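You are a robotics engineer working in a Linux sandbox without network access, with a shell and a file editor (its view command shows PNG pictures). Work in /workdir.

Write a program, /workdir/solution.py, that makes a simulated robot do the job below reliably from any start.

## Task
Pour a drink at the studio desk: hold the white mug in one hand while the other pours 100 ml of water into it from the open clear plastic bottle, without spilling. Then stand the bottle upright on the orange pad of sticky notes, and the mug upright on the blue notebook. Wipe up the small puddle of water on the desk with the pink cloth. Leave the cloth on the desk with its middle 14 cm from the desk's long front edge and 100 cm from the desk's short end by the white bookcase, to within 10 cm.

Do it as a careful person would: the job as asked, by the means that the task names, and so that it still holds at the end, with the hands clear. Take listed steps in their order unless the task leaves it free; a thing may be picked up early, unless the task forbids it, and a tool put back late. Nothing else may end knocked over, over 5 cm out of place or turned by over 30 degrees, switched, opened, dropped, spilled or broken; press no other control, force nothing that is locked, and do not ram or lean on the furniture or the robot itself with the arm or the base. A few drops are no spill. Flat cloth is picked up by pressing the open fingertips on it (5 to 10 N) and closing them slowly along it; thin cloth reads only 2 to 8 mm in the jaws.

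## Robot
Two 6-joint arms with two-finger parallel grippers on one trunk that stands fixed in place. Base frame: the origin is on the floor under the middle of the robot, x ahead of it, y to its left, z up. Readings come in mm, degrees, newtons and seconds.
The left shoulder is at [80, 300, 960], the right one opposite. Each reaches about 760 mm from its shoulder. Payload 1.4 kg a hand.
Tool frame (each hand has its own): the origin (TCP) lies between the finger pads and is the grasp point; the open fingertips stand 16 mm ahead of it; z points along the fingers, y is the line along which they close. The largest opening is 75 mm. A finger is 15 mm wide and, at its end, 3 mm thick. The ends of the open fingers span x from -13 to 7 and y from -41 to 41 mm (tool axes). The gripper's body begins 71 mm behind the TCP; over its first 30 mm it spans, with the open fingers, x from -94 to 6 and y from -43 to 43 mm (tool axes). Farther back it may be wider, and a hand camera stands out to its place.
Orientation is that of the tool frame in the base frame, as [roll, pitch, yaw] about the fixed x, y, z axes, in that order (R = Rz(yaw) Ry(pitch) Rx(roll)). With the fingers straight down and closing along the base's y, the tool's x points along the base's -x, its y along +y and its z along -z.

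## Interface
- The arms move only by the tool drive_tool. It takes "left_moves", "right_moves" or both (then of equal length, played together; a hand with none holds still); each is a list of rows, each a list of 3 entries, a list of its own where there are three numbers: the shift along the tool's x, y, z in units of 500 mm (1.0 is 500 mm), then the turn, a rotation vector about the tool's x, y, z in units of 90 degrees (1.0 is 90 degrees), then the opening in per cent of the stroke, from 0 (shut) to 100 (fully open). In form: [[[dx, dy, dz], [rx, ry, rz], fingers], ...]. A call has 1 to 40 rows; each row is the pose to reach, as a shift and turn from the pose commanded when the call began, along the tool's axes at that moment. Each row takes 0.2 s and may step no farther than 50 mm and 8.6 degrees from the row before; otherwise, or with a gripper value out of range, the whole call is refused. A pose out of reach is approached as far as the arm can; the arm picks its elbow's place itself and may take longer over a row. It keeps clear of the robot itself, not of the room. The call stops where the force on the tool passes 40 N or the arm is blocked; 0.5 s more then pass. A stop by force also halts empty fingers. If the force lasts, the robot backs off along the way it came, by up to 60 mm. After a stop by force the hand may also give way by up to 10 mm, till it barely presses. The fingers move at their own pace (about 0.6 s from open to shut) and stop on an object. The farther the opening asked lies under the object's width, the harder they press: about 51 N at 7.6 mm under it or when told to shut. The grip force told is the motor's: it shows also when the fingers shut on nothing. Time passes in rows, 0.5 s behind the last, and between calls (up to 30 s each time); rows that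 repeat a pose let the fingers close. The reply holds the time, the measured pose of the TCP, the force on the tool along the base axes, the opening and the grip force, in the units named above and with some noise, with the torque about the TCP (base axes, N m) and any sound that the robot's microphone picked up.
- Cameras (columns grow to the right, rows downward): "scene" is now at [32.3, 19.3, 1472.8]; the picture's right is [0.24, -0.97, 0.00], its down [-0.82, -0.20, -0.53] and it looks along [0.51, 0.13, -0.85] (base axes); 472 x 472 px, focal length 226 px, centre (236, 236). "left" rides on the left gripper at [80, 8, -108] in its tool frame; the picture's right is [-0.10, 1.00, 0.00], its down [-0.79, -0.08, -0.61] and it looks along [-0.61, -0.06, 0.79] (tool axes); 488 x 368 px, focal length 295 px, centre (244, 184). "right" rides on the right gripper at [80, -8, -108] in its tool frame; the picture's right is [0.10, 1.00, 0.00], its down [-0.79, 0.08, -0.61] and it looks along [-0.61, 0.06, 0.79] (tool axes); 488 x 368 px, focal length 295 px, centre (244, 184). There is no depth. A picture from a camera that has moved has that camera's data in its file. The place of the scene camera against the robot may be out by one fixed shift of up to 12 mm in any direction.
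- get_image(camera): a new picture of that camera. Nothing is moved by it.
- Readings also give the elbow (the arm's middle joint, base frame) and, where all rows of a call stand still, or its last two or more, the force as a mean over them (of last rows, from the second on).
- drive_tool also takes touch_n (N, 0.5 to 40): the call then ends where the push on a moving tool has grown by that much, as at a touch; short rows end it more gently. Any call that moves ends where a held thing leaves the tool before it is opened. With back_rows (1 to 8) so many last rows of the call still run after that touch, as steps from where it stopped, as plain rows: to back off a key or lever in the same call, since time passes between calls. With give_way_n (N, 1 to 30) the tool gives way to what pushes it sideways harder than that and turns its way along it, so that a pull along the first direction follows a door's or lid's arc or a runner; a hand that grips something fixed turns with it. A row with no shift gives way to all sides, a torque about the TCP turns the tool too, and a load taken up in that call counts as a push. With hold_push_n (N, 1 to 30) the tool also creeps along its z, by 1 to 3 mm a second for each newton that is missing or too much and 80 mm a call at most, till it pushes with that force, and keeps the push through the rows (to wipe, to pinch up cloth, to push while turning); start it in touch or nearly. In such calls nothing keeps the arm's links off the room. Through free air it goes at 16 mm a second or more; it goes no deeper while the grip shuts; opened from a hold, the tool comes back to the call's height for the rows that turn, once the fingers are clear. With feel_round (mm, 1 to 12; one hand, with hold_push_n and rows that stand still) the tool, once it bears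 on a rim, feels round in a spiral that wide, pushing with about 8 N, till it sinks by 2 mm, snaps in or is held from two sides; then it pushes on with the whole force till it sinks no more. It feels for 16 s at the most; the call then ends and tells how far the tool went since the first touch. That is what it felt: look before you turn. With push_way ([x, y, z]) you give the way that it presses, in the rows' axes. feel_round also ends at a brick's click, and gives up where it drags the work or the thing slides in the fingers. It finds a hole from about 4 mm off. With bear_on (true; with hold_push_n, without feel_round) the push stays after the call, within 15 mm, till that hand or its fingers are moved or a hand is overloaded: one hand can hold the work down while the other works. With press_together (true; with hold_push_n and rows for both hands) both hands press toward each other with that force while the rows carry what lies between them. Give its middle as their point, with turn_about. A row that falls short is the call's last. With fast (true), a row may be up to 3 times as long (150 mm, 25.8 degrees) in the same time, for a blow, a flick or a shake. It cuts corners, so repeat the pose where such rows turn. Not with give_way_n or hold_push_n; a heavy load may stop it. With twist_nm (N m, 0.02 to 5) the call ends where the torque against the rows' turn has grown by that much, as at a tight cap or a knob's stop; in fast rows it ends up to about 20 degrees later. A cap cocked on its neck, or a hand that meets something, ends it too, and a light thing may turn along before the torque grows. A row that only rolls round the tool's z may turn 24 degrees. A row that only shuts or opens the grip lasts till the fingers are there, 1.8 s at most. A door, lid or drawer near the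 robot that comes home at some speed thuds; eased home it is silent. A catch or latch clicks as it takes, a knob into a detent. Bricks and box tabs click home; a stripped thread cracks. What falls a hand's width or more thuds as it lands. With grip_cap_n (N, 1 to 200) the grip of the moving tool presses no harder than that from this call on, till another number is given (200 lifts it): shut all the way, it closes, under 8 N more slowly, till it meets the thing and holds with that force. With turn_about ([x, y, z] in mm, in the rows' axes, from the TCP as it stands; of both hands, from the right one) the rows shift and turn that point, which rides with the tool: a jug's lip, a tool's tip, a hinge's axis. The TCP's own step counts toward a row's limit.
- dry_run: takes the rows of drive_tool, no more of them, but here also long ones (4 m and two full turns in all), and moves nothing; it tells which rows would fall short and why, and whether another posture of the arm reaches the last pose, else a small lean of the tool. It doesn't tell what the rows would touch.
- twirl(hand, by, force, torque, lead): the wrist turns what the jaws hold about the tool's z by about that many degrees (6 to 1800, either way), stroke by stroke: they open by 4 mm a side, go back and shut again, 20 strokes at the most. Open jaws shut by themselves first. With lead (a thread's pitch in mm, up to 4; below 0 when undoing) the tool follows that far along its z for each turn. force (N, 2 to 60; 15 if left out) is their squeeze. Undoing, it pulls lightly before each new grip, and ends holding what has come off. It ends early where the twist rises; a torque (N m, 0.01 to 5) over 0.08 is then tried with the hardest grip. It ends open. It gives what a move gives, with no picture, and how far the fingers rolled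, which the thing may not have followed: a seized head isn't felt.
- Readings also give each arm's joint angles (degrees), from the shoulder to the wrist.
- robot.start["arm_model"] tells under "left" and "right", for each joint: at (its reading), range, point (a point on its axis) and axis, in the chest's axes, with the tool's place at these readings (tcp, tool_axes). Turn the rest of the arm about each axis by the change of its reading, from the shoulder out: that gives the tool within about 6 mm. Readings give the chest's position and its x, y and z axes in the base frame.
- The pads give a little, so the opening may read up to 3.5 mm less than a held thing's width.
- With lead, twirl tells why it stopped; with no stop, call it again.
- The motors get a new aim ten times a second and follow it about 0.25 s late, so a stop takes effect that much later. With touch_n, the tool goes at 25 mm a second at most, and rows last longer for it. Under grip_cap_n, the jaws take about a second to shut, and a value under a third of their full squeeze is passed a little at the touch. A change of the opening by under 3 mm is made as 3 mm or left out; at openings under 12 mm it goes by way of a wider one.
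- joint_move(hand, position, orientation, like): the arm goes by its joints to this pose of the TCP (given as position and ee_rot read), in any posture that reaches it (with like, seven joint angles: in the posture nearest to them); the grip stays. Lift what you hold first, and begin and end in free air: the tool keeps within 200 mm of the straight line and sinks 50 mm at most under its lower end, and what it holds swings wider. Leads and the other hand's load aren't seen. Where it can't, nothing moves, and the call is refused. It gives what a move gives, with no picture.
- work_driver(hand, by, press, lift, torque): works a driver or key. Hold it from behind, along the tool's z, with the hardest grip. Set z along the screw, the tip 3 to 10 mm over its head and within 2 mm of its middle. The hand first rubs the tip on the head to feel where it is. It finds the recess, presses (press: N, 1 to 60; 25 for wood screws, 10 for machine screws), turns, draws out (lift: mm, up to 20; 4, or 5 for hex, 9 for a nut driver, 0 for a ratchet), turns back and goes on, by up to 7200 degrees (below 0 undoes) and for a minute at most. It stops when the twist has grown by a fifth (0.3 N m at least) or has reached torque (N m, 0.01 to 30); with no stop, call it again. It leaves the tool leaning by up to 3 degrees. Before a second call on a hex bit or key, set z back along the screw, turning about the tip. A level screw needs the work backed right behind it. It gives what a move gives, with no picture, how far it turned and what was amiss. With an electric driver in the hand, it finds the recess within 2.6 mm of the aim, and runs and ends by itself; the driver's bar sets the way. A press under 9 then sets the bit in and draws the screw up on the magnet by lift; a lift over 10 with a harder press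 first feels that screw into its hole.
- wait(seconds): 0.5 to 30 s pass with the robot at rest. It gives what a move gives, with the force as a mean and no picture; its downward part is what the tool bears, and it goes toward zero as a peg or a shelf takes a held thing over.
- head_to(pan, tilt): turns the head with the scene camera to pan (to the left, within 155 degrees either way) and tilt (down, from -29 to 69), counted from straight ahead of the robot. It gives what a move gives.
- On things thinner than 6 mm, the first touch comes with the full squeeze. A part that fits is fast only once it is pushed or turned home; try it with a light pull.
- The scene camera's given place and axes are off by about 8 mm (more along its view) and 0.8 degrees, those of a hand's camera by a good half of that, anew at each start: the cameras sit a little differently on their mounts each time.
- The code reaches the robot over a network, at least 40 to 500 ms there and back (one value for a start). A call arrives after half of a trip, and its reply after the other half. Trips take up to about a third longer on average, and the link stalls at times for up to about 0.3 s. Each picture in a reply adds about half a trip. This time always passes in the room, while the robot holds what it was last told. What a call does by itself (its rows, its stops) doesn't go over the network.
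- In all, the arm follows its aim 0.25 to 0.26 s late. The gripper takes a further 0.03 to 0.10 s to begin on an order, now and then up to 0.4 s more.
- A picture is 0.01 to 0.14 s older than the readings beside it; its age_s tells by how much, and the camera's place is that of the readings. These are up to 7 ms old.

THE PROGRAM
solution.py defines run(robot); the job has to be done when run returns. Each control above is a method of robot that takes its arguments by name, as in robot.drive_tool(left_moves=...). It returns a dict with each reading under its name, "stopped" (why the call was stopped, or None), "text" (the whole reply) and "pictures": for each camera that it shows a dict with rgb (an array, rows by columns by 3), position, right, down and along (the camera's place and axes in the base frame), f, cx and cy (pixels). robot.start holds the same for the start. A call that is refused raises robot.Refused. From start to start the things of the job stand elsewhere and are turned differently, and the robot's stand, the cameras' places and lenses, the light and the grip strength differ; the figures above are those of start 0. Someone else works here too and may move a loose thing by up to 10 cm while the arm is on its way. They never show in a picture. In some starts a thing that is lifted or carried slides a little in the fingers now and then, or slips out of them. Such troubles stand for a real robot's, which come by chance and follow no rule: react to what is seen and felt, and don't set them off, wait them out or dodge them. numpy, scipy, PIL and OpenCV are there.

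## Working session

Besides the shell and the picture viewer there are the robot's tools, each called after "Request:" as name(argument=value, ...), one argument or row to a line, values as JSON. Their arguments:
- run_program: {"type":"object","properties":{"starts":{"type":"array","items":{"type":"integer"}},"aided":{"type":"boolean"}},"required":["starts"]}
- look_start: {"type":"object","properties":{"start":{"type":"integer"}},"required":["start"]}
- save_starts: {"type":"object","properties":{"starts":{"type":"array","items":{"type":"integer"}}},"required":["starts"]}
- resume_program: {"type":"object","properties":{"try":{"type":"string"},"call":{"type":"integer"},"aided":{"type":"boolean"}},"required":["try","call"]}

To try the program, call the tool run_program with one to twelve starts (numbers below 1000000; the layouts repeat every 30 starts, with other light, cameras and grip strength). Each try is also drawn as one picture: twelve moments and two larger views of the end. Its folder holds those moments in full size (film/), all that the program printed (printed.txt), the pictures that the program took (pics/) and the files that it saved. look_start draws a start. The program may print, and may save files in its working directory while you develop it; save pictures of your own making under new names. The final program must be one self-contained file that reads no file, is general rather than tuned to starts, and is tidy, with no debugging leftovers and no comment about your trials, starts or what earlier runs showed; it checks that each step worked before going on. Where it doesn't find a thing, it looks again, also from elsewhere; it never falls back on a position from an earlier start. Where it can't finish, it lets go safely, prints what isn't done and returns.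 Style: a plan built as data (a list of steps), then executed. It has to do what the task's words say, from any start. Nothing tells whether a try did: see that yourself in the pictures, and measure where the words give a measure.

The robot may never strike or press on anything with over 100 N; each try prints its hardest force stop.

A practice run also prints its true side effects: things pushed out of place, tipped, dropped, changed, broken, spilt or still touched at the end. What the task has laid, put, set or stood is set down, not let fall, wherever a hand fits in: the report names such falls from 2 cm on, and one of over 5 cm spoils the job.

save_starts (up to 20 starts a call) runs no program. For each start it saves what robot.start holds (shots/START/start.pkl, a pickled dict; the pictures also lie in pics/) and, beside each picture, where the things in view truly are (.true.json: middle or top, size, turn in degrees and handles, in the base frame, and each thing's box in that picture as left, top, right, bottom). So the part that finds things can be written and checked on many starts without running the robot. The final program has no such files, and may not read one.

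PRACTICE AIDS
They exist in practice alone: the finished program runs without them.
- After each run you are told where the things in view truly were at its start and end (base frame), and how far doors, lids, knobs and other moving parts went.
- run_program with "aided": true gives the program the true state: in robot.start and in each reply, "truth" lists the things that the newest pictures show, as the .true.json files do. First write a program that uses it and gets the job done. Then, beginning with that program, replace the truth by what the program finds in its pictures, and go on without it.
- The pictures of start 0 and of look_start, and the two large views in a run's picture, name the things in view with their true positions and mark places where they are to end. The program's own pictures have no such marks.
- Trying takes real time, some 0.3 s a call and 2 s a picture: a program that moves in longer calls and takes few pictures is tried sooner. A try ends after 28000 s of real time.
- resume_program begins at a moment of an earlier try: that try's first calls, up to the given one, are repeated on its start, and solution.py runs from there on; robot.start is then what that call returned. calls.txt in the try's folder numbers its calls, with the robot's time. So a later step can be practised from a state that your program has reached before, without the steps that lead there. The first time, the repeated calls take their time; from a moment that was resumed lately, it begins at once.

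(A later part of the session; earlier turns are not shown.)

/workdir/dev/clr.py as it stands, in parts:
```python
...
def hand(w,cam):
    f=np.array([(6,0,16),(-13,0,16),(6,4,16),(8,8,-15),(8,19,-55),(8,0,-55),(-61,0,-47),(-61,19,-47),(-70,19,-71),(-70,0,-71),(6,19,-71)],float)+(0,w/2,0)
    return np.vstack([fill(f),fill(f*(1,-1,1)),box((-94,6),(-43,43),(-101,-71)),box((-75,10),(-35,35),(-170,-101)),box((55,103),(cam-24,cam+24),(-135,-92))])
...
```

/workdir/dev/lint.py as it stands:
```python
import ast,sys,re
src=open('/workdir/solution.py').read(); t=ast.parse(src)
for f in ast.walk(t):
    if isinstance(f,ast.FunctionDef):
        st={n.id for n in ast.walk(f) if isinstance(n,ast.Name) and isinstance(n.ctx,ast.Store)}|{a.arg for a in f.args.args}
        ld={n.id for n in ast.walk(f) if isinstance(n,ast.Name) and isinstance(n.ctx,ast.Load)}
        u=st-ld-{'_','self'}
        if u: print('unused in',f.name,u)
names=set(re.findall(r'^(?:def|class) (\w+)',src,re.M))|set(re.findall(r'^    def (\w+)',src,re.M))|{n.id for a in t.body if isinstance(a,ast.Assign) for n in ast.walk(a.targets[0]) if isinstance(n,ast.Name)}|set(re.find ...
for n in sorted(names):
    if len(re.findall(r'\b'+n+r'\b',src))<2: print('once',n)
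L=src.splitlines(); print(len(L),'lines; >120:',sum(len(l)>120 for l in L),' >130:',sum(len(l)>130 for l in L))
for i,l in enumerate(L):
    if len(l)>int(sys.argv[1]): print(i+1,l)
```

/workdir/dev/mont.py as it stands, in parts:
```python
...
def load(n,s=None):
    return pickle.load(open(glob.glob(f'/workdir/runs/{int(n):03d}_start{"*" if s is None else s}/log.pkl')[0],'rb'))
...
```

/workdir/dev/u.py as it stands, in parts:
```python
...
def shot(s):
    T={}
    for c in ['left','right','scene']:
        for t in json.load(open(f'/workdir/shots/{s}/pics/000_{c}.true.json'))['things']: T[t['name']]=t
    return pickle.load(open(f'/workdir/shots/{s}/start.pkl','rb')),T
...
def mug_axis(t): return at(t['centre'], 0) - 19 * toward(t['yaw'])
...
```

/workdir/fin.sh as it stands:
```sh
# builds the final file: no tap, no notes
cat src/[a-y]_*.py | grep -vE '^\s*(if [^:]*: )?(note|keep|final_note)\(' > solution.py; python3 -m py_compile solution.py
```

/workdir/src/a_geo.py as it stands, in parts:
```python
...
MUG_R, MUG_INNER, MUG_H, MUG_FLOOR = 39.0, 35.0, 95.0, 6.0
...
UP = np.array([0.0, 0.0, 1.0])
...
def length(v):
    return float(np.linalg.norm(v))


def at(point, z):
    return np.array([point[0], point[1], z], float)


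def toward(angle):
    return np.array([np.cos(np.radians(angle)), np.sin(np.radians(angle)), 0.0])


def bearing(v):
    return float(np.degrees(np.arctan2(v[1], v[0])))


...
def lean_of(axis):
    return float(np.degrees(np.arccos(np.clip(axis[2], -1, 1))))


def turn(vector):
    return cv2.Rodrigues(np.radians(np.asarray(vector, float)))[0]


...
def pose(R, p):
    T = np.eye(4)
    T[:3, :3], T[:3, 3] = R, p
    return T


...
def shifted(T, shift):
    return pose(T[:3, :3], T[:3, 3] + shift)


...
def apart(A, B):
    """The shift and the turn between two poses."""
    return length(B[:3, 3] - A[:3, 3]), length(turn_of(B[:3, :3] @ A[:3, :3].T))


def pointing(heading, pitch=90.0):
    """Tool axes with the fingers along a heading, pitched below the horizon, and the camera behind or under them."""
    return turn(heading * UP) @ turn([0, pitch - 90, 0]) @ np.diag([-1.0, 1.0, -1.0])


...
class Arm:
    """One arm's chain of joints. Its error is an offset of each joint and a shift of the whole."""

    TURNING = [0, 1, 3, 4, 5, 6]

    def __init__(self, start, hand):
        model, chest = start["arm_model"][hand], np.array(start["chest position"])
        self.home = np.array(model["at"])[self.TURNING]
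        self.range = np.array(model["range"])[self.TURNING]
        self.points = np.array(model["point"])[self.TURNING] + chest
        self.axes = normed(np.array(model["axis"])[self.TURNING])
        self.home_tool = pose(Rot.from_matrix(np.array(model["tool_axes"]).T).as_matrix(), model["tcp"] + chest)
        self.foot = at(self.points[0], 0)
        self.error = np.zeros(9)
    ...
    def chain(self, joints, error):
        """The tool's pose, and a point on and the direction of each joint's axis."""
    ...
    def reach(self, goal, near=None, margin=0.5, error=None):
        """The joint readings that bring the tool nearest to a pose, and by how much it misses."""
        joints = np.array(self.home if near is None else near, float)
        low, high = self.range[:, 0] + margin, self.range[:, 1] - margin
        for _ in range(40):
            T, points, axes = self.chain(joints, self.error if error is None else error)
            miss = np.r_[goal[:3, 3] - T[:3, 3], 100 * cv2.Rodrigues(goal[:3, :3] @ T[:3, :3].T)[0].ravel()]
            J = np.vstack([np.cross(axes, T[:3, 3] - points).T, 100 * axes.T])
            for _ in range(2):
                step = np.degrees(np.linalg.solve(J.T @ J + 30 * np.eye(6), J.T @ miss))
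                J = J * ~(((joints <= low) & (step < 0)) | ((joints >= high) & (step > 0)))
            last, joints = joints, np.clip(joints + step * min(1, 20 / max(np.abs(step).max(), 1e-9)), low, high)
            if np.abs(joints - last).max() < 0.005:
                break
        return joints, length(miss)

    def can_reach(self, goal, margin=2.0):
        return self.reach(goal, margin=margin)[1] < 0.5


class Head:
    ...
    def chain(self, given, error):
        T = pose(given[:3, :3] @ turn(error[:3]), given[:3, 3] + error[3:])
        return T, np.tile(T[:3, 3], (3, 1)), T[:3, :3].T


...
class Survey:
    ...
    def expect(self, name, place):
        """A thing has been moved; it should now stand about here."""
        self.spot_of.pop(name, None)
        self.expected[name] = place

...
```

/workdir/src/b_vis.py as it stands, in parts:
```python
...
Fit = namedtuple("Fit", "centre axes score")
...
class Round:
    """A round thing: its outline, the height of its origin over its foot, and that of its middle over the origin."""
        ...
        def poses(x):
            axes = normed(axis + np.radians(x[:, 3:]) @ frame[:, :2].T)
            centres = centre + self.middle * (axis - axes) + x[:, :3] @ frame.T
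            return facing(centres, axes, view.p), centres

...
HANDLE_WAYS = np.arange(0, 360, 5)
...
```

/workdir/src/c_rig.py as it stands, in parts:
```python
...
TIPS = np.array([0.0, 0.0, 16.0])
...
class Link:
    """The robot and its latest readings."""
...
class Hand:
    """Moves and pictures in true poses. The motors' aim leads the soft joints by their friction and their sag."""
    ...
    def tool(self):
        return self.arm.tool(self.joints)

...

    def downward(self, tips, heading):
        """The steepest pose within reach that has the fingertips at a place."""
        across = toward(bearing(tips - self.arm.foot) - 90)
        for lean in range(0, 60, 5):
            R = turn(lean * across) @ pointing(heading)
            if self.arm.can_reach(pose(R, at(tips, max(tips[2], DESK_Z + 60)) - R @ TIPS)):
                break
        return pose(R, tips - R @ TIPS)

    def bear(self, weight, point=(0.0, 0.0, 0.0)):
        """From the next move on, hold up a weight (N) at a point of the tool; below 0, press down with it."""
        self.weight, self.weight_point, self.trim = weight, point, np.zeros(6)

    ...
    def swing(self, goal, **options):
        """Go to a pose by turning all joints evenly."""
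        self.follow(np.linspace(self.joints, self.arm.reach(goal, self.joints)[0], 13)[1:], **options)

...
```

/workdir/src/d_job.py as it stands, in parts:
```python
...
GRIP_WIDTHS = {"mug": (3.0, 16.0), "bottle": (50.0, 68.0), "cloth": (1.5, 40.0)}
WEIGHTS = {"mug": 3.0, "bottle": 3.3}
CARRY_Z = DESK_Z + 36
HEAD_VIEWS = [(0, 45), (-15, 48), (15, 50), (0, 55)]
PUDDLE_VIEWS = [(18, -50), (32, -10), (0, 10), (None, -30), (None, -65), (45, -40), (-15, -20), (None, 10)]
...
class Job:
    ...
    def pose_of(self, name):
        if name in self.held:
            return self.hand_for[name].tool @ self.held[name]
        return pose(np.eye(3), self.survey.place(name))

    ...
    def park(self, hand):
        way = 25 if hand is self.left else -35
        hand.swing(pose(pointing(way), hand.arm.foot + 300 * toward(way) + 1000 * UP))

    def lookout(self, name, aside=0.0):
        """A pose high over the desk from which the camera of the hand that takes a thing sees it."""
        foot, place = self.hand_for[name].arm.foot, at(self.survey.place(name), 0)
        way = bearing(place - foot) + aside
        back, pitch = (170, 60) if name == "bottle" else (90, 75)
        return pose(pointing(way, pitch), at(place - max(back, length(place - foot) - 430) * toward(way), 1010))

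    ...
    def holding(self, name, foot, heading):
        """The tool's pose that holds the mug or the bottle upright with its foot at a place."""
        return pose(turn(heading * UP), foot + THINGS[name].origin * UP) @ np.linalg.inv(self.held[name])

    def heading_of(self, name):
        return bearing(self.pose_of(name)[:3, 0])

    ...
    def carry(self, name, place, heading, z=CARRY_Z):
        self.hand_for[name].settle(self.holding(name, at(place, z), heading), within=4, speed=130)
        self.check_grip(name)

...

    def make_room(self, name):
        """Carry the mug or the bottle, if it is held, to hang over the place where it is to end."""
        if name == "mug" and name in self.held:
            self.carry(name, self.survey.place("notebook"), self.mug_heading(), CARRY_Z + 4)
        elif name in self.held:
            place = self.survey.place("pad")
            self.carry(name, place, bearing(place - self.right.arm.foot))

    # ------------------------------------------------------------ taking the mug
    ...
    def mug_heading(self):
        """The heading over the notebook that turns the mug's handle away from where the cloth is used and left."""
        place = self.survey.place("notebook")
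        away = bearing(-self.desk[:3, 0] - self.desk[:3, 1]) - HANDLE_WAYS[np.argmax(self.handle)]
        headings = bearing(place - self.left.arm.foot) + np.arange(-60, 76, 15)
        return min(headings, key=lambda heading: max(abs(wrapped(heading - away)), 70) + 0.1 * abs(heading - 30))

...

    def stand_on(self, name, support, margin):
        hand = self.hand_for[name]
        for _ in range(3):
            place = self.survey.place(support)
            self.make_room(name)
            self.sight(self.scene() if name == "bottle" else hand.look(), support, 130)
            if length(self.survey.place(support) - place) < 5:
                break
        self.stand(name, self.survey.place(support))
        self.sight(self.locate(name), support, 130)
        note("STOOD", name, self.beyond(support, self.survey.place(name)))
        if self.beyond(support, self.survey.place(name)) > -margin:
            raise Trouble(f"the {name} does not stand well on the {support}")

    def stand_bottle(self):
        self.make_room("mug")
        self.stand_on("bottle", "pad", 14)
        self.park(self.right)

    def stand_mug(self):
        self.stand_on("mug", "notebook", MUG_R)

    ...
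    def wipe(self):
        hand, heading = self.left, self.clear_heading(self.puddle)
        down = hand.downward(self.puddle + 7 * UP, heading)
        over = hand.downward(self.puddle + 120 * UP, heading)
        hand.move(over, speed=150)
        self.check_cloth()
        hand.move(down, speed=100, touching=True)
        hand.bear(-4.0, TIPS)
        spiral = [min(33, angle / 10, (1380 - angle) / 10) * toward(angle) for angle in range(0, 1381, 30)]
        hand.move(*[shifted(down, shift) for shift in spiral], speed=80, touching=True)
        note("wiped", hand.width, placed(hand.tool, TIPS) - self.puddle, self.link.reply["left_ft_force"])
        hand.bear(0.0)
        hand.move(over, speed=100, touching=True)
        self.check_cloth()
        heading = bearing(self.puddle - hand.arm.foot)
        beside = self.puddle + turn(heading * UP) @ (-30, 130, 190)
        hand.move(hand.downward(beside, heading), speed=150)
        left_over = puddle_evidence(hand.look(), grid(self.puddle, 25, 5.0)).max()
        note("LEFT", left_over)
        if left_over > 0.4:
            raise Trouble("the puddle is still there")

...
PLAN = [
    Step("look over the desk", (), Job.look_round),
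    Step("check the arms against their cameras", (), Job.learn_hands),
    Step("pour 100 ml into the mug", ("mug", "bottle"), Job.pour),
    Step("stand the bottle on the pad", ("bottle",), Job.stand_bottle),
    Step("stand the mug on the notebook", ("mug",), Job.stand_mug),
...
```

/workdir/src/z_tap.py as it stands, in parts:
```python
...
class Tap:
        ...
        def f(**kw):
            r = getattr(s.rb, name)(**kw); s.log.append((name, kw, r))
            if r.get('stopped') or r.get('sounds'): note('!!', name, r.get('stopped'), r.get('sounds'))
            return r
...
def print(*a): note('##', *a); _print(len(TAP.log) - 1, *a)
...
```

```bash
cd /workdir && python3 - <<'E'
p='src/c_rig.py'; s=open(p).read()
old=s[s.index('    def downward(self'):s.index('    def bear(self')]
new='''    def downward(self, tips, heading, spare=15.0):
        """The steepest pose with the fingertips at a place, that leaves some reach to spare outward and upward."""
        way = bearing(tips - self.arm.foot)
        for lean in range(0, 60, 5):
            R = turn(lean * toward(way - 90)) @ pointing(heading)
            T = pose(R, tips - R @ TIPS)
            if all(self.arm.can_reach(shifted(T, spare * toward(way) + up * UP)) for up in (0, 40)):
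                break
        return T

'''
s=s.replace(old,new); open(p,'w').write(s)
p='src/d_job.py'; s=open(p).read()
s=s.replace('''        down = hand.downward(self.puddle + 7 * UP, heading)
''','''        down = hand.downward(self.puddle + 7 * UP, heading, spare=50)
''')
open(p,'w').write(s)
E
cat > dev/kin.py <<'E'
# kinematic dry run of the whole job with perfect sight: python3 dev/kin.py FIRST COUNT
exec(open('/workdir/dev/u.py').read())
import inspect, collections
def note(*a): pass
def keep(*a,**k): pass
def off(*a): return ''
def final_note(j): pass
class V:
    def without(s,b): return s
    camera='left'; reading=None; R=np.eye(3); p=np.zeros(3)
W={}
def caller(): return '>'.join(f.function for f in inspect.stack(0)[2:6][::-1] if f.function not in('settle','carry_out','<module>','one','mv','fol','sw'))
def fol(self,path,speed=0,touching=False):
    if len(path):
        P=np.array([self.joints,*path]); jump=np.abs(np.diff(P,axis=0)).max()
        if jump>20: W['log'].append(('JUMP',caller(),jump))
        a=np.array(self.link.reply[self.name+'_joint angles'],float); a[Arm.TURNING]=path[-1]; self.link.reply[self.name+'_joint angles']=a
    if self.name=='left' and 'mug' in W['job'].held and not W['job'].way_back==None: W['lean']=max(W['lean'],lean_of(W['job'].pose_of('mug')[:3,2]))
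_move=Hand.move
def mv(self,*poses,**o):
    try: _move(self,*poses,**o)
    except Trouble: W['log'].append(('FAIL',caller(),99)); raise
    if poses:
        m=apart(self.tool,poses[-1])
        if m[0]>3 or m[1]>4: W['log'].append(('miss',caller(),max(m)))
_sw=Hand.swing
def sw(self,goal,**o):
    _sw(self,goal,**o); m=apart(self.tool,goal)
    if m[0]>15 or m[1]>15: W['log'].append(('swing',caller(),max(m)))
Hand.follow=fol; Hand.move=mv; Hand.swing=sw; Hand.relax=lambda s:None; Hand.fingers=lambda s,*a,**k:None; Hand.look=lambda s:V(); Hand.bodies=lambda s:[]
Link.call=lambda s,*a,**k:{}
Round.refine=lambda s,v,c,a,*r: Fit(c,np.eye(3),1.0)
def puddle_evidence(v,P): return 0.6*np.exp(-np.linalg.norm(P-W['puddle'],axis=1)**2/900)*(not W['wiped'])
class J(Job):
    def scene(s): return V()
    def sight(s,v,name,reach):
        if name=='mug' and W['first']: s.handle=np.cos(np.radians(HANDLE_WAYS-W['yaw'])); W['first']=0
        return True
    def gripped(s,n): return True
    def check_grip(s,n,v=None):
        if n=='bottle' and W['slide'] is not None and s.right.weight: s.held[n]=s.held[n]@W['slide']; W['slide']=None
    def sight_neck(s,v,reach=0): s.miss=W['miss']; return True
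    def hold_tilt(s,tilt,sec): W['tilt']=max(W['tilt'],tilt); return Job.hold_tilt(s,tilt,sec)
    def measure(s,v): return max(0,(W['tilt']-W['onset'])*25)
    def sight_cloth(s,v): return True
    def look_round(s): s.park(s.left); s.park(s.right)
    def learn_hands(s):
        for n in ('bottle','mug'):
            for a in (-25,25,0): s.hand_for[n].swing(s.lookout(n,a))
            s.park(s.right)
    def release(s,n):
        Job.release(s,n)
        if n=='mug': s.handle=np.roll(s.handle,round(W['h']/5))
    def stand(s,n,p): W['h']=s.heading_of(n); Job.stand(s,n,p)
    def wipe(s): W['wiped']=1; Job.wipe(s)
def one(k):
    rng=np.random.default_rng(k); S,T=shot(k%30); S=dict(S)
    class R: start=S; Refused=KeyError
    job=J(R); g=lambda n:np.array(T[n].get('centre',T[n].get('top')),float)
    for h in (job.left,job.right): h.arm.error=np.linalg.solve(np.linalg.cholesky(h.arm.prior.T@h.arm.prior).T,rng.standard_normal(9))
    leaf=g('desk side leaf'); Rz=turn(-45*UP); job.desk=pose(Rz,leaf+Rz@((590,-140,0)+rng.normal(0,1,3)*(15,7,0)))
    P={'mug':at(mug_axis(T['mug']),845),'bottle':at(g('water bottle'),750),'pad':at(g('sticky notes'),760),'notebook':at(g('blue notebook'),767),'cloth':at(leaf+(-269,827,0),760)}
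    moved=rng.choice(['none','mug','mug','bottle','pad','notebook','cloth'])
    if moved!='none':
        for _ in range(100):
            q=P[moved]+rng.uniform(50,100)*toward(rng.uniform(0,360)); rad={'mug':55,'bottle':35,'pad':50,'notebook':105,'cloth':90}
            if ((q-leaf)@Rz)[1]>-140+rad[moved] and all(length(at(q-P[o],0))>rad[o]+rad[moved]+5 for o in P if o!=moved): P[moved]=q; break
    for n in P: job.survey.expect(n,P[n])
    job.axes={'pad':turn(T['sticky notes']['yaw']*UP),'notebook':turn(T['blue notebook']['yaw']*UP)}
    sl=turn([0,rng.uniform(-6,6),0])
    W.update(job=job,log=[],first=1,yaw=T['mug']['yaw'],puddle=leaf+(-269,578,0)+rng.normal(0,6,3)*(1,1,0),wiped=0,tilt=0,onset=rng.uniform(83,92),lean=0,
             miss=np.array([10,-6,-6])+rng.normal(0,7,3),slide=pose(sl,(0,0,100-rng.uniform(0,8))-sl@(0,0,100)))
    take={'mug':job.take_mug,'bottle':job.take_bottle,'cloth':job.take_cloth}
    for st in PLAN:
        try:
            for n in st.holds:
                if n not in job.held: take[n]()
            getattr(job,st.act.__name__)()
        except Trouble as t: W['log'].append(('TROUBLE',st.what+': '+str(t),0)); break
    seen={}
    for a,b,c in W['log']: seen[a,b]=max(seen.get((a,b),0),c)
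    if seen or W['lean']>6: print(k,k%30,moved,P[moved][:2] if moved!='none' else '',f"lean {W['lean']:.0f}",[f'{a} {b} {c:.0f}' for (a,b),c in seen.items()],flush=True)
for k in range(int(sys.argv[1]),int(sys.argv[1])+int(sys.argv[2])): one(k)
E
time python3 dev/kin.py 0 6
```

```text
0 0 none  lean 0 ['miss take_mug>pinch_mug 4']
2 2 pad [ 823.1 -289.3] lean 0 ['JUMP carry>move 34', 'miss stand_on>make_room>carry 6', 'miss stand_on>stand>stand 4', 'miss stand_bottle>stand_on>stand>stand 4', 'miss stand>release>release>back_out 7', 'FAIL stand>release>release>back_out 99', "TROUBLE stand the bottle on the pad: a pose is out of the right arm's reach 0"]
3 3 none  lean 0 ['FAIL stand_on>make_room>carry 99', "TROUBLE stand the bottle on the pad: a pose is out of the right arm's reach 0"]
real	0m7.893s
user	0m7.854s
sys	0m0.137s
```

```bash
cd /workdir && (python3 dev/kin.py 0 180 > /tmp/k1.txt 2>&1 & python3 dev/kin.py 180 180 > /tmp/k2.txt 2>&1; wait); cat /tmp/k1.txt /tmp/k2.txt | grep -E "TROUBLE|Error" | sed -E "s/'(miss|JUMP|swing)[^']*',? ?//g" | cut -c1-200; cat /tmp/k1.txt /tmp/k2.txt | grep -oE "'(miss|JUMP|swing) [^']*'" | sed -E "s/ [0-9]+'//" | sort | uniq -c
```

```text
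2 2 pad [ 823.1 -289.3] lean 0 ['FAIL stand>release>release>back_out 99', "TROUBLE stand the bottle on the pad: a pose is out of the right arm's reach 0"]
3 3 none  lean 0 ['FAIL stand_on>make_room>carry 99', "TROUBLE stand the bottle on the pad: a pose is out of the right arm's reach 0"]
50 20 bottle [839.1 -51.9] lean 0 ['FAIL take_bottle 99', "TROUBLE pour 100 ml into the mug: a pose is out of the right arm's reach 0"]
51 21 bottle [796.   -3.3] lean 0 ['FAIL take_bottle 99', "TROUBLE pour 100 ml into the mug: a pose is out of the right arm's reach 0"]
63 3 bottle [616.8  -0.9] lean 0 ['FAIL stand_on>make_room>carry 99', "TROUBLE stand the bottle on the pad: a pose is out of the right arm's reach 0"]
153 3 none  lean 0 ['FAIL stand_on>make_room>carry 99', "TROUBLE stand the bottle on the pad: a pose is out of the right arm's reach 0"]
184 4 pad [820.9 -57.3] lean 0 ['FAIL stand_on>make_room>carry 99', "TROUBLE stand the bottle on the pad: a pose is out of the right arm's reach 0"]
186 6 bottle [760.8  13.5] lean 0 ['FAIL take_bottle 99', "TROUBLE pour 100 ml into the mug: a pose is out of the right arm's reach 0"]
213 3 none  lean 0 ['FAIL stand_on>make_room>carry 99', "TROUBLE stand the bottle on the pad: a pose is out of the right arm's reach 0"]
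230 20 bottle [839.5 -41.8] lean 0 ['FAIL take_bottle 99', "TROUBLE pour 100 ml into the mug: a pose is out of the right arm's reach 0"]
243 3 bottle [569.8 -52.3] lean 0 ['FAIL stand_on>make_room>carry 99', "TROUBLE stand the bottle on the pad: a pose is out of the right arm's reach 0"]
263 23 pad [ 850.2 -312.6] lean 0 ['FAIL stand_on>make_room>carry 99', "TROUBLE stand the bottle on the pad: a pose is out of the right arm's reach 0"]
272 2 notebook [302.7 321.7] lean 0 ['FAIL stand>release>release>back_out 99', "TROUBLE stand the bottle on the pad: a pose is out of the right arm's reach 0"]
282 12 pad [ 802.3 -125. ] lean 0 ['FAIL stand_on>make_room>carry 99', "TROUBLE stand the bottle on the pad: a pose is out of the right arm's reach 0"]
303 3 none  lean 0 ['FAIL stand_on>make_room>carry 99', "TROUBLE stand the bottle on the pad: a pose is out of the right arm's reach 0"]
332 2 none  lean 0 ['FAIL stand_on>make_room>carry 99', "TROUBLE stand the bottle on the pad: a pose is out of the right arm's reach 0"]
333 3 pad [ 879.9 -146.4] lean 0 ['FAIL stand_on>make_room>carry 99', "TROUBLE stand the bottle on the pad: a pose is out of the right arm's reach 0"]
     76 'JUMP carry>move
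      5 'JUMP pinch_mug>move
      4 'JUMP release>back_out>move
      2 'miss stand>release>release>back_out
      2 'miss stand_bottle>stand_on>stand>stand
      2 'miss stand_on>make_room>carry
      2 'miss stand_on>stand>stand
     10 'miss take_mug>pinch_mug
```

```bash
cd /workdir && python3 - <<'E'
exec(open('/workdir/dev/u.py').read())
S,T=shot(3); a=Arm(S,'right'); print(a.points,a.axes,a.home)
for e in range(0,40,3):
    q=a.home.copy(); q[2]=e; _,P,_=a.chain(q,np.zeros(9)); print(e,round(length(P[3]-P[1]),1),end='; ')
print()
for d in ('016_start3','017_start23','017_start4','016_start21','017_start6'):
    L=pickle.load(open(f'runs/{d}/log.pkl','rb'))
    print(d,[min(r[h+'_joint angles'][3] for _,_,r in L if h+'_joint angles' in r) for h in('left','right')])
import re
for f in sorted(glob.glob('runs/01[5-7]*/notes.txt')):
    print(f[5:16],[l.split('[')[2].rstrip(']') for l in open(f).read().splitlines() if 'LEARN right' in l])
E
grep JUMP /tmp/k1.txt | head -12 | cut -c1-150
```

```text
[[  60.1 -299.9  919. ]
 [  80.1 -300.   959.9]
 [ 198.9 -300.4 1195.6]
 [ 441.1 -301.4 1125. ]
 [ 480.9 -301.6 1051.2]
 [ 441.5 -301.3 1015.7]] [[ 0.  0.  1.]
 [ 0.  1.  0.]
 [ 0.  1.  0.]
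 [ 0.  1.  0.]
 [-1.  0. -0.]
 [ 0.  0. -1.]] [-0.2 26.8 93.3 59.8 89.7 -0.3]
0 512.5; 3 514.0; 6 515.0; 9 515.8; 12 516.2; 15 516.2; 18 515.9; 21 515.2; 24 514.2; 27 512.8; 30 511.1; 33 509.0; 36 506.5; 39 503.8; 
016_start3 [24.8, 36.9]
017_start23 [34.8, 62.1]
017_start4 [14.9, 28.9]
016_start21 [32.9, 53.9]
017_start6 [25.3, 55.1]
015_start11 ['  0.4  -0.9   0.    3.5   1.1  -1.2  13.    2.  -11.3']
015_start13 [' 0.3 -0.4 -0.   1.1  1.5  0.3  3.5  3.2 -1.9']
015_start2/ ['-0.6  0.1  0.2  4.4 -1.2  1.7 18.8 -0.9 -6.6']
015_start5/ ['-0.4 -0.6  0.1  0.6  1.2  1.1  2.6  3.5 -3.9']
016_start21 ['-0.8 -0.5  0.   4.8 -2.5  0.1 18.3 -4.2 -7.8']
016_start3/ ['-0.7  0.4  0.1  1.4  1.7  0.2  6.6  8.8  1.4']
016_start7/ ['  0.1   0.3  -0.5  -2.8  -0.5  -2.6 -13.9  -0.4   1.3']
016_start8/ [' 0.   1.   0.   1.9  0.4 -1.6  9.   2.7  2.8']
017_start18 [' -0.3  -1.3   0.    1.3   0.6  -1.    2.2   3.8 -10.4']
017_start22 [' 0.5 -0.5  0.1  2.6  1.8 -2.8 11.3  5.1 -4.4']
017_start23 [' 0.6  0.3  0.1  3.7  1.  -3.2 14.4  3.   0.6']
017_start25 [' 0.1  0.   0.  -0.1  0.9  1.7 -1.2  2.6 -0.1']
017_start26 ['-0.1 -0.5  0.   2.8  1.   0.3  9.4  2.8 -9. ']
017_start4/ [' 0.  -0.3 -0.1 -0.9  0.6 -0.7 -5.   3.3 -4.7']
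017_start6/ [' 0.2 -0.4  0.2  3.1  1.2 -0.8 12.4  2.9 -4. ']
017_start9/ ['-0.   0.3 -0.1  0.2  2.2 -1.2 -0.3  6.6  0.4']
2 2 pad [ 823.1 -289.3] lean 0 ['JUMP carry>move 34', 'miss stand_on>make_room>carry 6', 'miss stand_on>stand>stand 4', 'miss stand_bottle>stand_on>st
13 13 mug [608.7  -5.8] lean 0 ['JUMP carry>move 26']
18 18 pad [ 775.3 -231.8] lean 0 ['JUMP carry>move 21']
25 25 bottle [ 517.6 -160.6] lean 0 ['JUMP carry>move 29']
27 27 cloth [487.1 636.6] lean 0 ['JUMP carry>move 21']
32 2 mug [549.   44.6] lean 0 ['JUMP carry>move 24']
37 7 mug [639.2  33. ] lean 0 ['JUMP carry>move 28']
48 18 bottle [666.8 -49.6] lean 0 ['JUMP pinch_mug>move 24', 'JUMP carry>move 23']
52 22 mug [532.6  25. ] lean 0 ['JUMP carry>move 20']
54 24 bottle [605.9 -41.3] lean 0 ['JUMP carry>move 26']
55 25 bottle [ 648.3 -123. ] lean 0 ['JUMP carry>move 35']
73 13 pad [ 704.1 -172.1] lean 0 ['JUMP carry>move 21']
```

```bash
cd /workdir && python3 - <<'E'
def sub(p, pairs):
    s=open(p).read()
    for a,b in pairs:
        assert s.count(a)==1,(p,s.count(a),a)
        s=s.replace(a,b)
    open(p,'w').write(s)
sub('src/a_geo.py',[
('''    TURNING = [0, 1, 3, 4, 5, 6]
''','''    TURNING = [0, 1, 3, 4, 5, 6]
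    STRETCHED_ELBOW = 19.0
'''),
('''        low, high = self.range[:, 0] + margin, self.range[:, 1] - margin
''','''        low, high = self.range[:, 0] + margin, self.range[:, 1] - margin
        low[2] = self.STRETCHED_ELBOW + margin
'''),
])
sub('src/d_job.py',[
('''    def make_room(self, name):
        """Carry the mug or the bottle, if it is held, to hang over the place where it is to end."""
        if name == "mug" and name in self.held:
            self.carry(name, self.survey.place("notebook"), self.mug_heading(), CARRY_Z + 4)
        elif name in self.held:
            place = self.survey.place("pad")
            self.carry(name, place, bearing(place - self.right.arm.foot))
''','''    def end_place(self, name):
        """Place and heading at which a held thing is to end: the middle of its support, or the nearest in reach."""
        arm, middle = self.hand_for[name].arm, self.survey.place(SUPPORTS[name])
        way = bearing(middle - arm.foot)
        heading = self.mug_heading() if name == "mug" else way
        for short in range(0, 25, 2):
            place = middle - short * toward(way)
            if all(arm.can_reach(self.holding(name, at(place, z), heading), 0.5) for z in (middle[2], CARRY_Z)):
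                break
        return place, heading

    def make_room(self, name):
        """Carry the mug or the bottle, if it is held, to hang over the place where it is to end."""
        if name in self.held:
            self.carry(name, *self.end_place(name), CARRY_Z + 4 * (name == "mug"))
'''),
('''    def stand_on(self, name, support, margin):
        hand = self.hand_for[name]
''','''    def stand_on(self, name, margin):
        """Stand a thing on its support, and see that its middle is a margin inside the edge."""
        hand, support = self.hand_for[name], SUPPORTS[name]
'''),
('''        self.stand(name, self.survey.place(support))
''','''        self.stand(name, self.end_place(name)[0])
'''),
('self.stand_on("bottle", "pad", 14)','self.stand_on("bottle", 12)'),
('self.stand_on("mug", "notebook", MUG_R)','self.stand_on("mug", MUG_R)'),
('''WEIGHTS = {"mug": 3.0, "bottle": 3.3}
''','''WEIGHTS = {"mug": 3.0, "bottle": 3.3}
SUPPORTS = {"mug": "notebook", "bottle": "pad"}
'''),
])
sub('dev/kin.py',[("""    def stand(s,n,p): W['h']=s.heading_of(n); Job.stand(s,n,p)
""","""    def stand(s,n,p):
        W['h']=s.heading_of(n); d=length(p-s.survey.place(SUPPORTS[n]))
        if 1<d<30: W['log'].append(('SHORT',n,d))
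        Job.stand(s,n,p)
"""),("if jump>20","if jump>30")])
E
(python3 dev/kin.py 0 240 > /tmp/k1.txt 2>&1 & python3 dev/kin.py 240 240 > /tmp/k2.txt 2>&1; wait); cat /tmp/k1.txt /tmp/k2.txt | grep -E "TROUBLE|Error|SHORT" | sed -E "s/'(miss|JUMP|swing)[^']*',? ?//g" | cut -c1-150; cat /tmp/k1.txt /tmp/k2.txt | grep -oE "'(miss|JUMP|swing) [^']*'" | sed -E "s/ [0-9]+'//" | sort | uniq -c
```

```text
2 2 pad [ 823.1 -289.3] lean 0 ['SHORT bottle 6']
3 3 none  lean 0 ['SHORT bottle 8']
18 18 pad [ 775.3 -231.8] lean 0 ['FAIL take_mug>pinch_mug 99', "TROUBLE pour 100 ml into the mug: a pose is out of the left arm's reach 0"]
25 25 bottle [ 517.6 -160.6] lean 0 ['FAIL take_mug>pinch_mug 99', "TROUBLE pour 100 ml into the mug: a pose is out of the left arm's reach 0"]
27 27 cloth [487.1 636.6] lean 0 ['FAIL take_mug>pinch_mug 99', "TROUBLE pour 100 ml into the mug: a pose is out of the left arm's reach 0"]
32 2 mug [549.   44.6] lean 0 ['FAIL take_mug>pinch_mug 99', "TROUBLE pour 100 ml into the mug: a pose is out of the left arm's reach 0"]
50 20 bottle [839.1 -51.9] lean 0 ['FAIL take_bottle 99', "TROUBLE pour 100 ml into the mug: a pose is out of the right arm's reach 0"]
51 21 bottle [796.   -3.3] lean 0 ['FAIL take_bottle 99', "TROUBLE pour 100 ml into the mug: a pose is out of the right arm's reach 0"]
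54 24 bottle [605.9 -41.3] lean 0 ['FAIL take_mug>pinch_mug 99', "TROUBLE pour 100 ml into the mug: a pose is out of the left arm's reach 0"]
60 0 none  lean 0 ['FAIL take_mug>pinch_mug 99', "TROUBLE pour 100 ml into the mug: a pose is out of the left arm's reach 0"]
63 3 bottle [616.8  -0.9] lean 0 ['SHORT bottle 12']
84 24 none  lean 0 ['FAIL take_mug>pinch_mug 99', "TROUBLE pour 100 ml into the mug: a pose is out of the left arm's reach 0"]
114 24 pad [ 660.5 -108.5] lean 0 ['FAIL take_mug>pinch_mug 99', "TROUBLE pour 100 ml into the mug: a pose is out of the left arm's reach 0"]
123 3 mug [471.8  83.8] lean 0 ['SHORT bottle 4']
127 7 mug [617.2 113.1] lean 0 ['FAIL take_mug>pinch_mug 99', "TROUBLE pour 100 ml into the mug: a pose is out of the left arm's reach 0"]
141 21 mug [625.  134.9] lean 0 ['FAIL take_mug>pinch_mug 99', "TROUBLE pour 100 ml into the mug: a pose is out of the left arm's reach 0"]
153 3 none  lean 0 ['FAIL take_mug>pinch_mug 99', "TROUBLE pour 100 ml into the mug: a pose is out of the left arm's reach 0"]
180 0 none  lean 0 ['FAIL take_mug>pinch_mug 99', "TROUBLE pour 100 ml into the mug: a pose is out of the left arm's reach 0"]
184 4 pad [820.9 -57.3] lean 0 ['FAIL stand_on>make_room>carry 99', "TROUBLE stand the bottle on the pad: a pose is out of the right arm's reach 0"]
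186 6 bottle [760.8  13.5] lean 0 ['FAIL take_bottle 99', "TROUBLE pour 100 ml into the mug: a pose is out of the right arm's reach 0"]
210 0 cloth [499.4 719.1] lean 0 ['FAIL take_mug>pinch_mug 99', "TROUBLE pour 100 ml into the mug: a pose is out of the left arm's reach 0"]
212 2 none  lean 0 ['SHORT bottle 2']
213 3 none  lean 0 ['SHORT bottle 22']
223 13 notebook [398.4 123.8] lean 0 ['FAIL take_mug>pinch_mug 99', "TROUBLE pour 100 ml into the mug: a pose is out of the left arm's reach 0"]
228 18 pad [ 752.3 -193.8] lean 0 ['FAIL take_mug>pinch_mug 99', "TROUBLE pour 100 ml into the mug: a pose is out of the left arm's reach 0"]
230 20 bottle [839.5 -41.8] lean 0 ['FAIL take_bottle 99', "TROUBLE pour 100 ml into the mug: a pose is out of the right arm's reach 0"]
231 21 mug [629.5 220.4] lean 0 ['FAIL take_mug>pinch_mug 99', "TROUBLE pour 100 ml into the mug: a pose is out of the left arm's reach 0"]
234 24 pad [ 638.2 -101.9] lean 0 ['FAIL take_mug>pinch_mug 99', "TROUBLE pour 100 ml into the mug: a pose is out of the left arm's reach 0"]
243 3 bottle [569.8 -52.3] lean 0 ['SHORT bottle 20']
263 23 pad [ 850.2 -312.6] lean 0 ['SHORT bottle 22']
267 27 notebook [408.8 172.2] lean 0 ['FAIL take_mug>pinch_mug 99', "TROUBLE pour 100 ml into the mug: a pose is out of the left arm's reach 0"]
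268 28 mug [464.1 -26.4] lean 0 ['FAIL take_mug>pinch_mug 99', "TROUBLE pour 100 ml into the mug: a pose is out of the left arm's reach 0"]
272 2 notebook [302.7 321.7] lean 0 ['SHORT bottle 6']
282 12 pad [ 802.3 -125. ] lean 0 ['SHORT bottle 16']
283 13 notebook [291.8 154.6] lean 0 ['FAIL take_mug>pinch_mug 99', "TROUBLE pour 100 ml into the mug: a pose is out of the left arm's reach 0"]
303 3 none  lean 0 ['SHORT bottle 14']
332 2 none  lean 0 ['SHORT bottle 10']
333 3 pad [ 879.9 -146.4] lean 0 ['FAIL stand_on>make_room>carry 99', "TROUBLE stand the bottle on the pad: a pose is out of the right arm's reach 0"]
336 6 bottle [712.1  -8.2] lean 0 ['FAIL take_mug>pinch_mug 99', "TROUBLE pour 100 ml into the mug: a pose is out of the left arm's reach 0"]
354 24 bottle [624.6 -44.3] lean 0 ['FAIL take_mug>pinch_mug 99', "TROUBLE pour 100 ml into the mug: a pose is out of the left arm's reach 0"]
382 22 pad [ 813.9 -175.3] lean 0 ['SHORT bottle 4']
387 27 none  lean 0 ['FAIL take_mug>pinch_mug 99', "TROUBLE pour 100 ml into the mug: a pose is out of the left arm's reach 0"]
392 2 cloth [490.7 723.2] lean 0 ['SHORT bottle 14']
393 3 notebook [304.6 236.5] lean 0 ['SHORT bottle 18']
396 6 bottle [806.8 -37.8] lean 0 ['FAIL take_bottle 99', "TROUBLE pour 100 ml into the mug: a pose is out of the right arm's reach 0"]
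412 22 bottle [800.5   0.9] lean 0 ['FAIL take_bottle 99', "TROUBLE pour 100 ml into the mug: a pose is out of the right arm's reach 0"]
417 27 cloth [472.3 554.6] lean 0 ['FAIL take_mug>pinch_mug 99', "TROUBLE pour 100 ml into the mug: a pose is out of the left arm's reach 0"]
423 3 none  lean 0 ['SHORT bottle 2']
438 18 cloth [552.4 669.2] lean 0 ['FAIL take_mug>pinch_mug 99', "TROUBLE pour 100 ml into the mug: a pose is out of the left arm's reach 0"]
443 23 pad [ 845.1 -247.6] lean 0 ['FAIL stand_on>make_room>carry 99', "TROUBLE stand the bottle on the pad: a pose is out of the right arm's reach 0"
453 3 cloth [501.  677.4] lean 0 ['SHORT bottle 6']
473 23 pad [ 838.2 -241.6] lean 0 ['SHORT bottle 24']
      1 'JUMP carry>move
      1 'miss take_bottle
     24 'miss take_mug>pinch_mug
```

```bash
cd /workdir && cat > /tmp/dbg.py <<'E'
import sys; sys.argv=['',0,0]
exec(open('/workdir/dev/kin.py').read())
def keep(tag,**k):
    if tag=='unreached':
        h=W['job'].left; g=k['goal']
        print(g[:3,3],lean_of(-g[:3,2]),length(at(g[:3,3]-h.arm.foot,0)),apart(h.arm.tool(k['path'][-1]),g),np.array(k['path']),h.arm.reach(g),[f.lineno for f in inspect.stack(0)[3:5]],h.arm.error)
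for k in (60,84,127,153): one(k)
E
python3 /tmp/dbg.py; grep -n "hand.settle(backed\|hand.move(grasp" src/d_job.py
```

```text
[514.7 124.6 896. ] 0.0 487.259829658035 (10.27693833112618, 4.289119480296291) [[19.8 30.5 63.4 59.6 93.  42.4]
 [19.9 35.  59.1 63.4 93.2 42.4]
 [19.9 40.  54.2 67.5 93.3 42.4]
 [20.  45.5 48.3 72.1 93.4 42.4]
 [20.  51.8 40.7 77.5 93.6 42.4]
 [20.1 60.  29.5 84.8 93.7 42.5]
 [20.1 67.5 19.5 87.5 93.3 40.7]] (array([20.1, 64.8, 24.4, 87.5, 93.7, 42.6]), 3.17421717021888) [161, 301] [-0.5 -1.   1.5  1.2 -3.8  3.7 13.8 15.2 -1.6]
60 0 none  lean 0 ['FAIL take_mug>pinch_mug 99', "TROUBLE pour 100 ml into the mug: a pose is out of the left arm's reach 0"]
[521. 129. 896.] 0.0 491.8830118701864 (10.013355292014134, 4.5329042100193275) [[17.5 29.3 66.1 58.1 90.4 54.8]
 [17.6 33.9 61.8 62.  90.8 54.8]
 [17.8 38.8 56.8 66.2 91.1 54.8]
 [17.9 44.3 50.7 70.9 91.4 54.8]
 [18.  50.7 42.8 76.5 91.7 54.9]
 [18.1 59.3 30.6 84.3 92.  55. ]
 [18.1 67.3 19.5 87.5 91.7 53.1]] (array([18.2, 64.5, 24.7, 87.5, 92.2, 55.3]), 3.22027315281702) [161, 301] [-1.6  0.4 -2.3  3.5 -2.3 -0.4  7.8  1.3 -7.6]
84 24 none  lean 0 ['FAIL take_mug>pinch_mug 99', "TROUBLE pour 100 ml into the mug: a pose is out of the left arm's reach 0"]
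[487.7  67.  896. ] 0.0 487.17029047625203 (8.552290180862085, 3.6394853484990026) [[28.7 31.4 62.7 59.9 89.9 19.9]
 [28.8 35.9 58.6 63.6 90.1 19.9]
 [28.8 40.9 53.7 67.6 90.4 20. ]
 [28.9 46.5 47.8 72.1 90.6 20. ]
 [29.  52.9 40.3 77.4 90.8 20. ]
 [29.1 61.3 28.7 84.8 91.  20.1]
 [29.1 68.4 19.5 87.5 90.9 19.3]] (array([29.1, 66.3, 23.4, 87.5, 91.2, 20.2]), 3.2208541319559405) [161, 301] [ -3.2  -1.7   0.7   2.1  -1.2   3.8  13.1 -11.1  -2.3]
127 7 mug [617.2 113.1] lean 0 ['FAIL take_mug>pinch_mug 99', "TROUBLE pour 100 ml into the mug: a pose is out of the left arm's reach 0"]
[513.4 150.3 896. ] 0.0 477.3782801428132 (12.745715387014506, 5.031445936204133) [[13.4 29.8 64.  59.9 90.1 47.4]
 [13.5 34.3 59.8 63.7 90.3 47.4]
 [13.6 39.3 54.9 67.9 90.5 47.4]
 [13.6 44.8 49.  72.5 90.8 47.4]
 [13.7 51.1 41.4 77.9 91.  47.5]
 [13.8 59.5 29.8 85.3 91.2 47.5]
 [13.8 67.2 19.5 87.5 90.7 45.5]] (array([13.8, 63.9, 25.6, 87.5, 91.3, 47.7]), 3.361448124225765) [161, 301] [ 1.9 -0.4 -0.1  1.8 -1.4 -2.4  1.7  9.8 -5.5]
153 3 none  lean 0 ['FAIL take_mug>pinch_mug 99', "TROUBLE pour 100 ml into the mug: a pose is out of the left arm's reach 0"]
301:            hand.settle(backed(self.rim_pose(wall, pitch), back))
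308:        hand.move(grasp, speed=70)
367:        hand.move(grasp, speed=60)
```

```bash
cd /workdir && python3 - <<'E'
p='src/a_geo.py'; s=open(p).read()
a='''            for _ in range(2):
                step = np.degrees(np.linalg.solve(J.T @ J + 30 * np.eye(6), J.T @ miss))
                J = J * ~(((joints <= low) & (step < 0)) | ((joints >= high) & (step > 0)))
'''
b='''            step = J.T @ miss
            for _ in range(2):
                J = J * ~(((joints <= low) & (step < 0)) | ((joints >= high) & (step > 0)))
                step = np.degrees(np.linalg.solve(J.T @ J + 30 * np.eye(6), J.T @ miss))
'''
assert a in s; open(p,'w').write(s.replace(a,b))
E
cat > dev/kinall.sh <<'E'
(python3 dev/kin.py $1 $2 > /tmp/k1.txt 2>&1 & python3 dev/kin.py $(($1+$2)) $2 > /tmp/k2.txt 2>&1; wait); cat /tmp/k1.txt /tmp/k2.txt | grep -E "TROUBLE|Error" | sed -E "s/'(miss|JUMP|swing)[^']*',? ?//g" | cut -c1-130; cat /tmp/k1.txt /tmp/k2.txt | grep -oE "'(miss|JUMP|swing|SHORT) [^']*'" | sed -E "s/ [0-9]+'//" | sort | uniq -c;  cat /tmp/k1.txt /tmp/k2.txt | grep -oE "'miss [^']*'" | sort | uniq -c; cat /tmp/k1.txt /tmp/k2.txt | grep -oE "lean [0-9]+" | sort | uniq -c
E
sh dev/kinall.sh 0 240
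```

```text
50 20 bottle [839.1 -51.9] lean 0 ['FAIL take_bottle 99', "TROUBLE pour 100 ml into the mug: a pose is out of the right arm's reac
51 21 bottle [796.   -3.3] lean 0 ['FAIL take_bottle 99', "TROUBLE pour 100 ml into the mug: a pose is out of the right arm's reac
184 4 pad [820.9 -57.3] lean 0 ['FAIL stand_on>make_room>carry 99', "TROUBLE stand the bottle on the pad: a pose is out of the rig
186 6 bottle [760.8  13.5] lean 0 ['FAIL take_bottle 99', "TROUBLE pour 100 ml into the mug: a pose is out of the right arm's reac
230 20 bottle [839.5 -41.8] lean 0 ['FAIL take_bottle 99', "TROUBLE pour 100 ml into the mug: a pose is out of the right arm's rea
333 3 pad [ 879.9 -146.4] lean 0 ['FAIL stand_on>make_room>carry 99', "TROUBLE stand the bottle on the pad: a pose is out of the r
396 6 bottle [806.8 -37.8] lean 0 ['FAIL take_bottle 99', "TROUBLE pour 100 ml into the mug: a pose is out of the right arm's reac
412 22 bottle [800.5   0.9] lean 0 ['FAIL take_bottle 99', "TROUBLE pour 100 ml into the mug: a pose is out of the right arm's rea
443 23 pad [ 845.1 -247.6] lean 0 ['FAIL stand_on>make_room>carry 99', "TROUBLE stand the bottle on the pad: a pose is out of the 
      1 'JUMP carry>move
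     19 'SHORT bottle
      1 'miss take_bottle
      1 'miss take_bottle 7'
     29 lean 0
```

```bash
cd /workdir && sh fin.sh; python3 dev/lint.py 120; grep -nE 'note\(|keep\(|off\(' solution.py; wc -l solution.py; ls; ls runs | tail -5
```

```text
1578 lines; >120: 0  >130: 0
1578 solution.py
__pycache__
dev
fin.sh
mk.sh
pics
runs
shots
solution.py
src
start0
tab.py
v
021_start87
021_start88
021_start89
022_start61
022_start72
```

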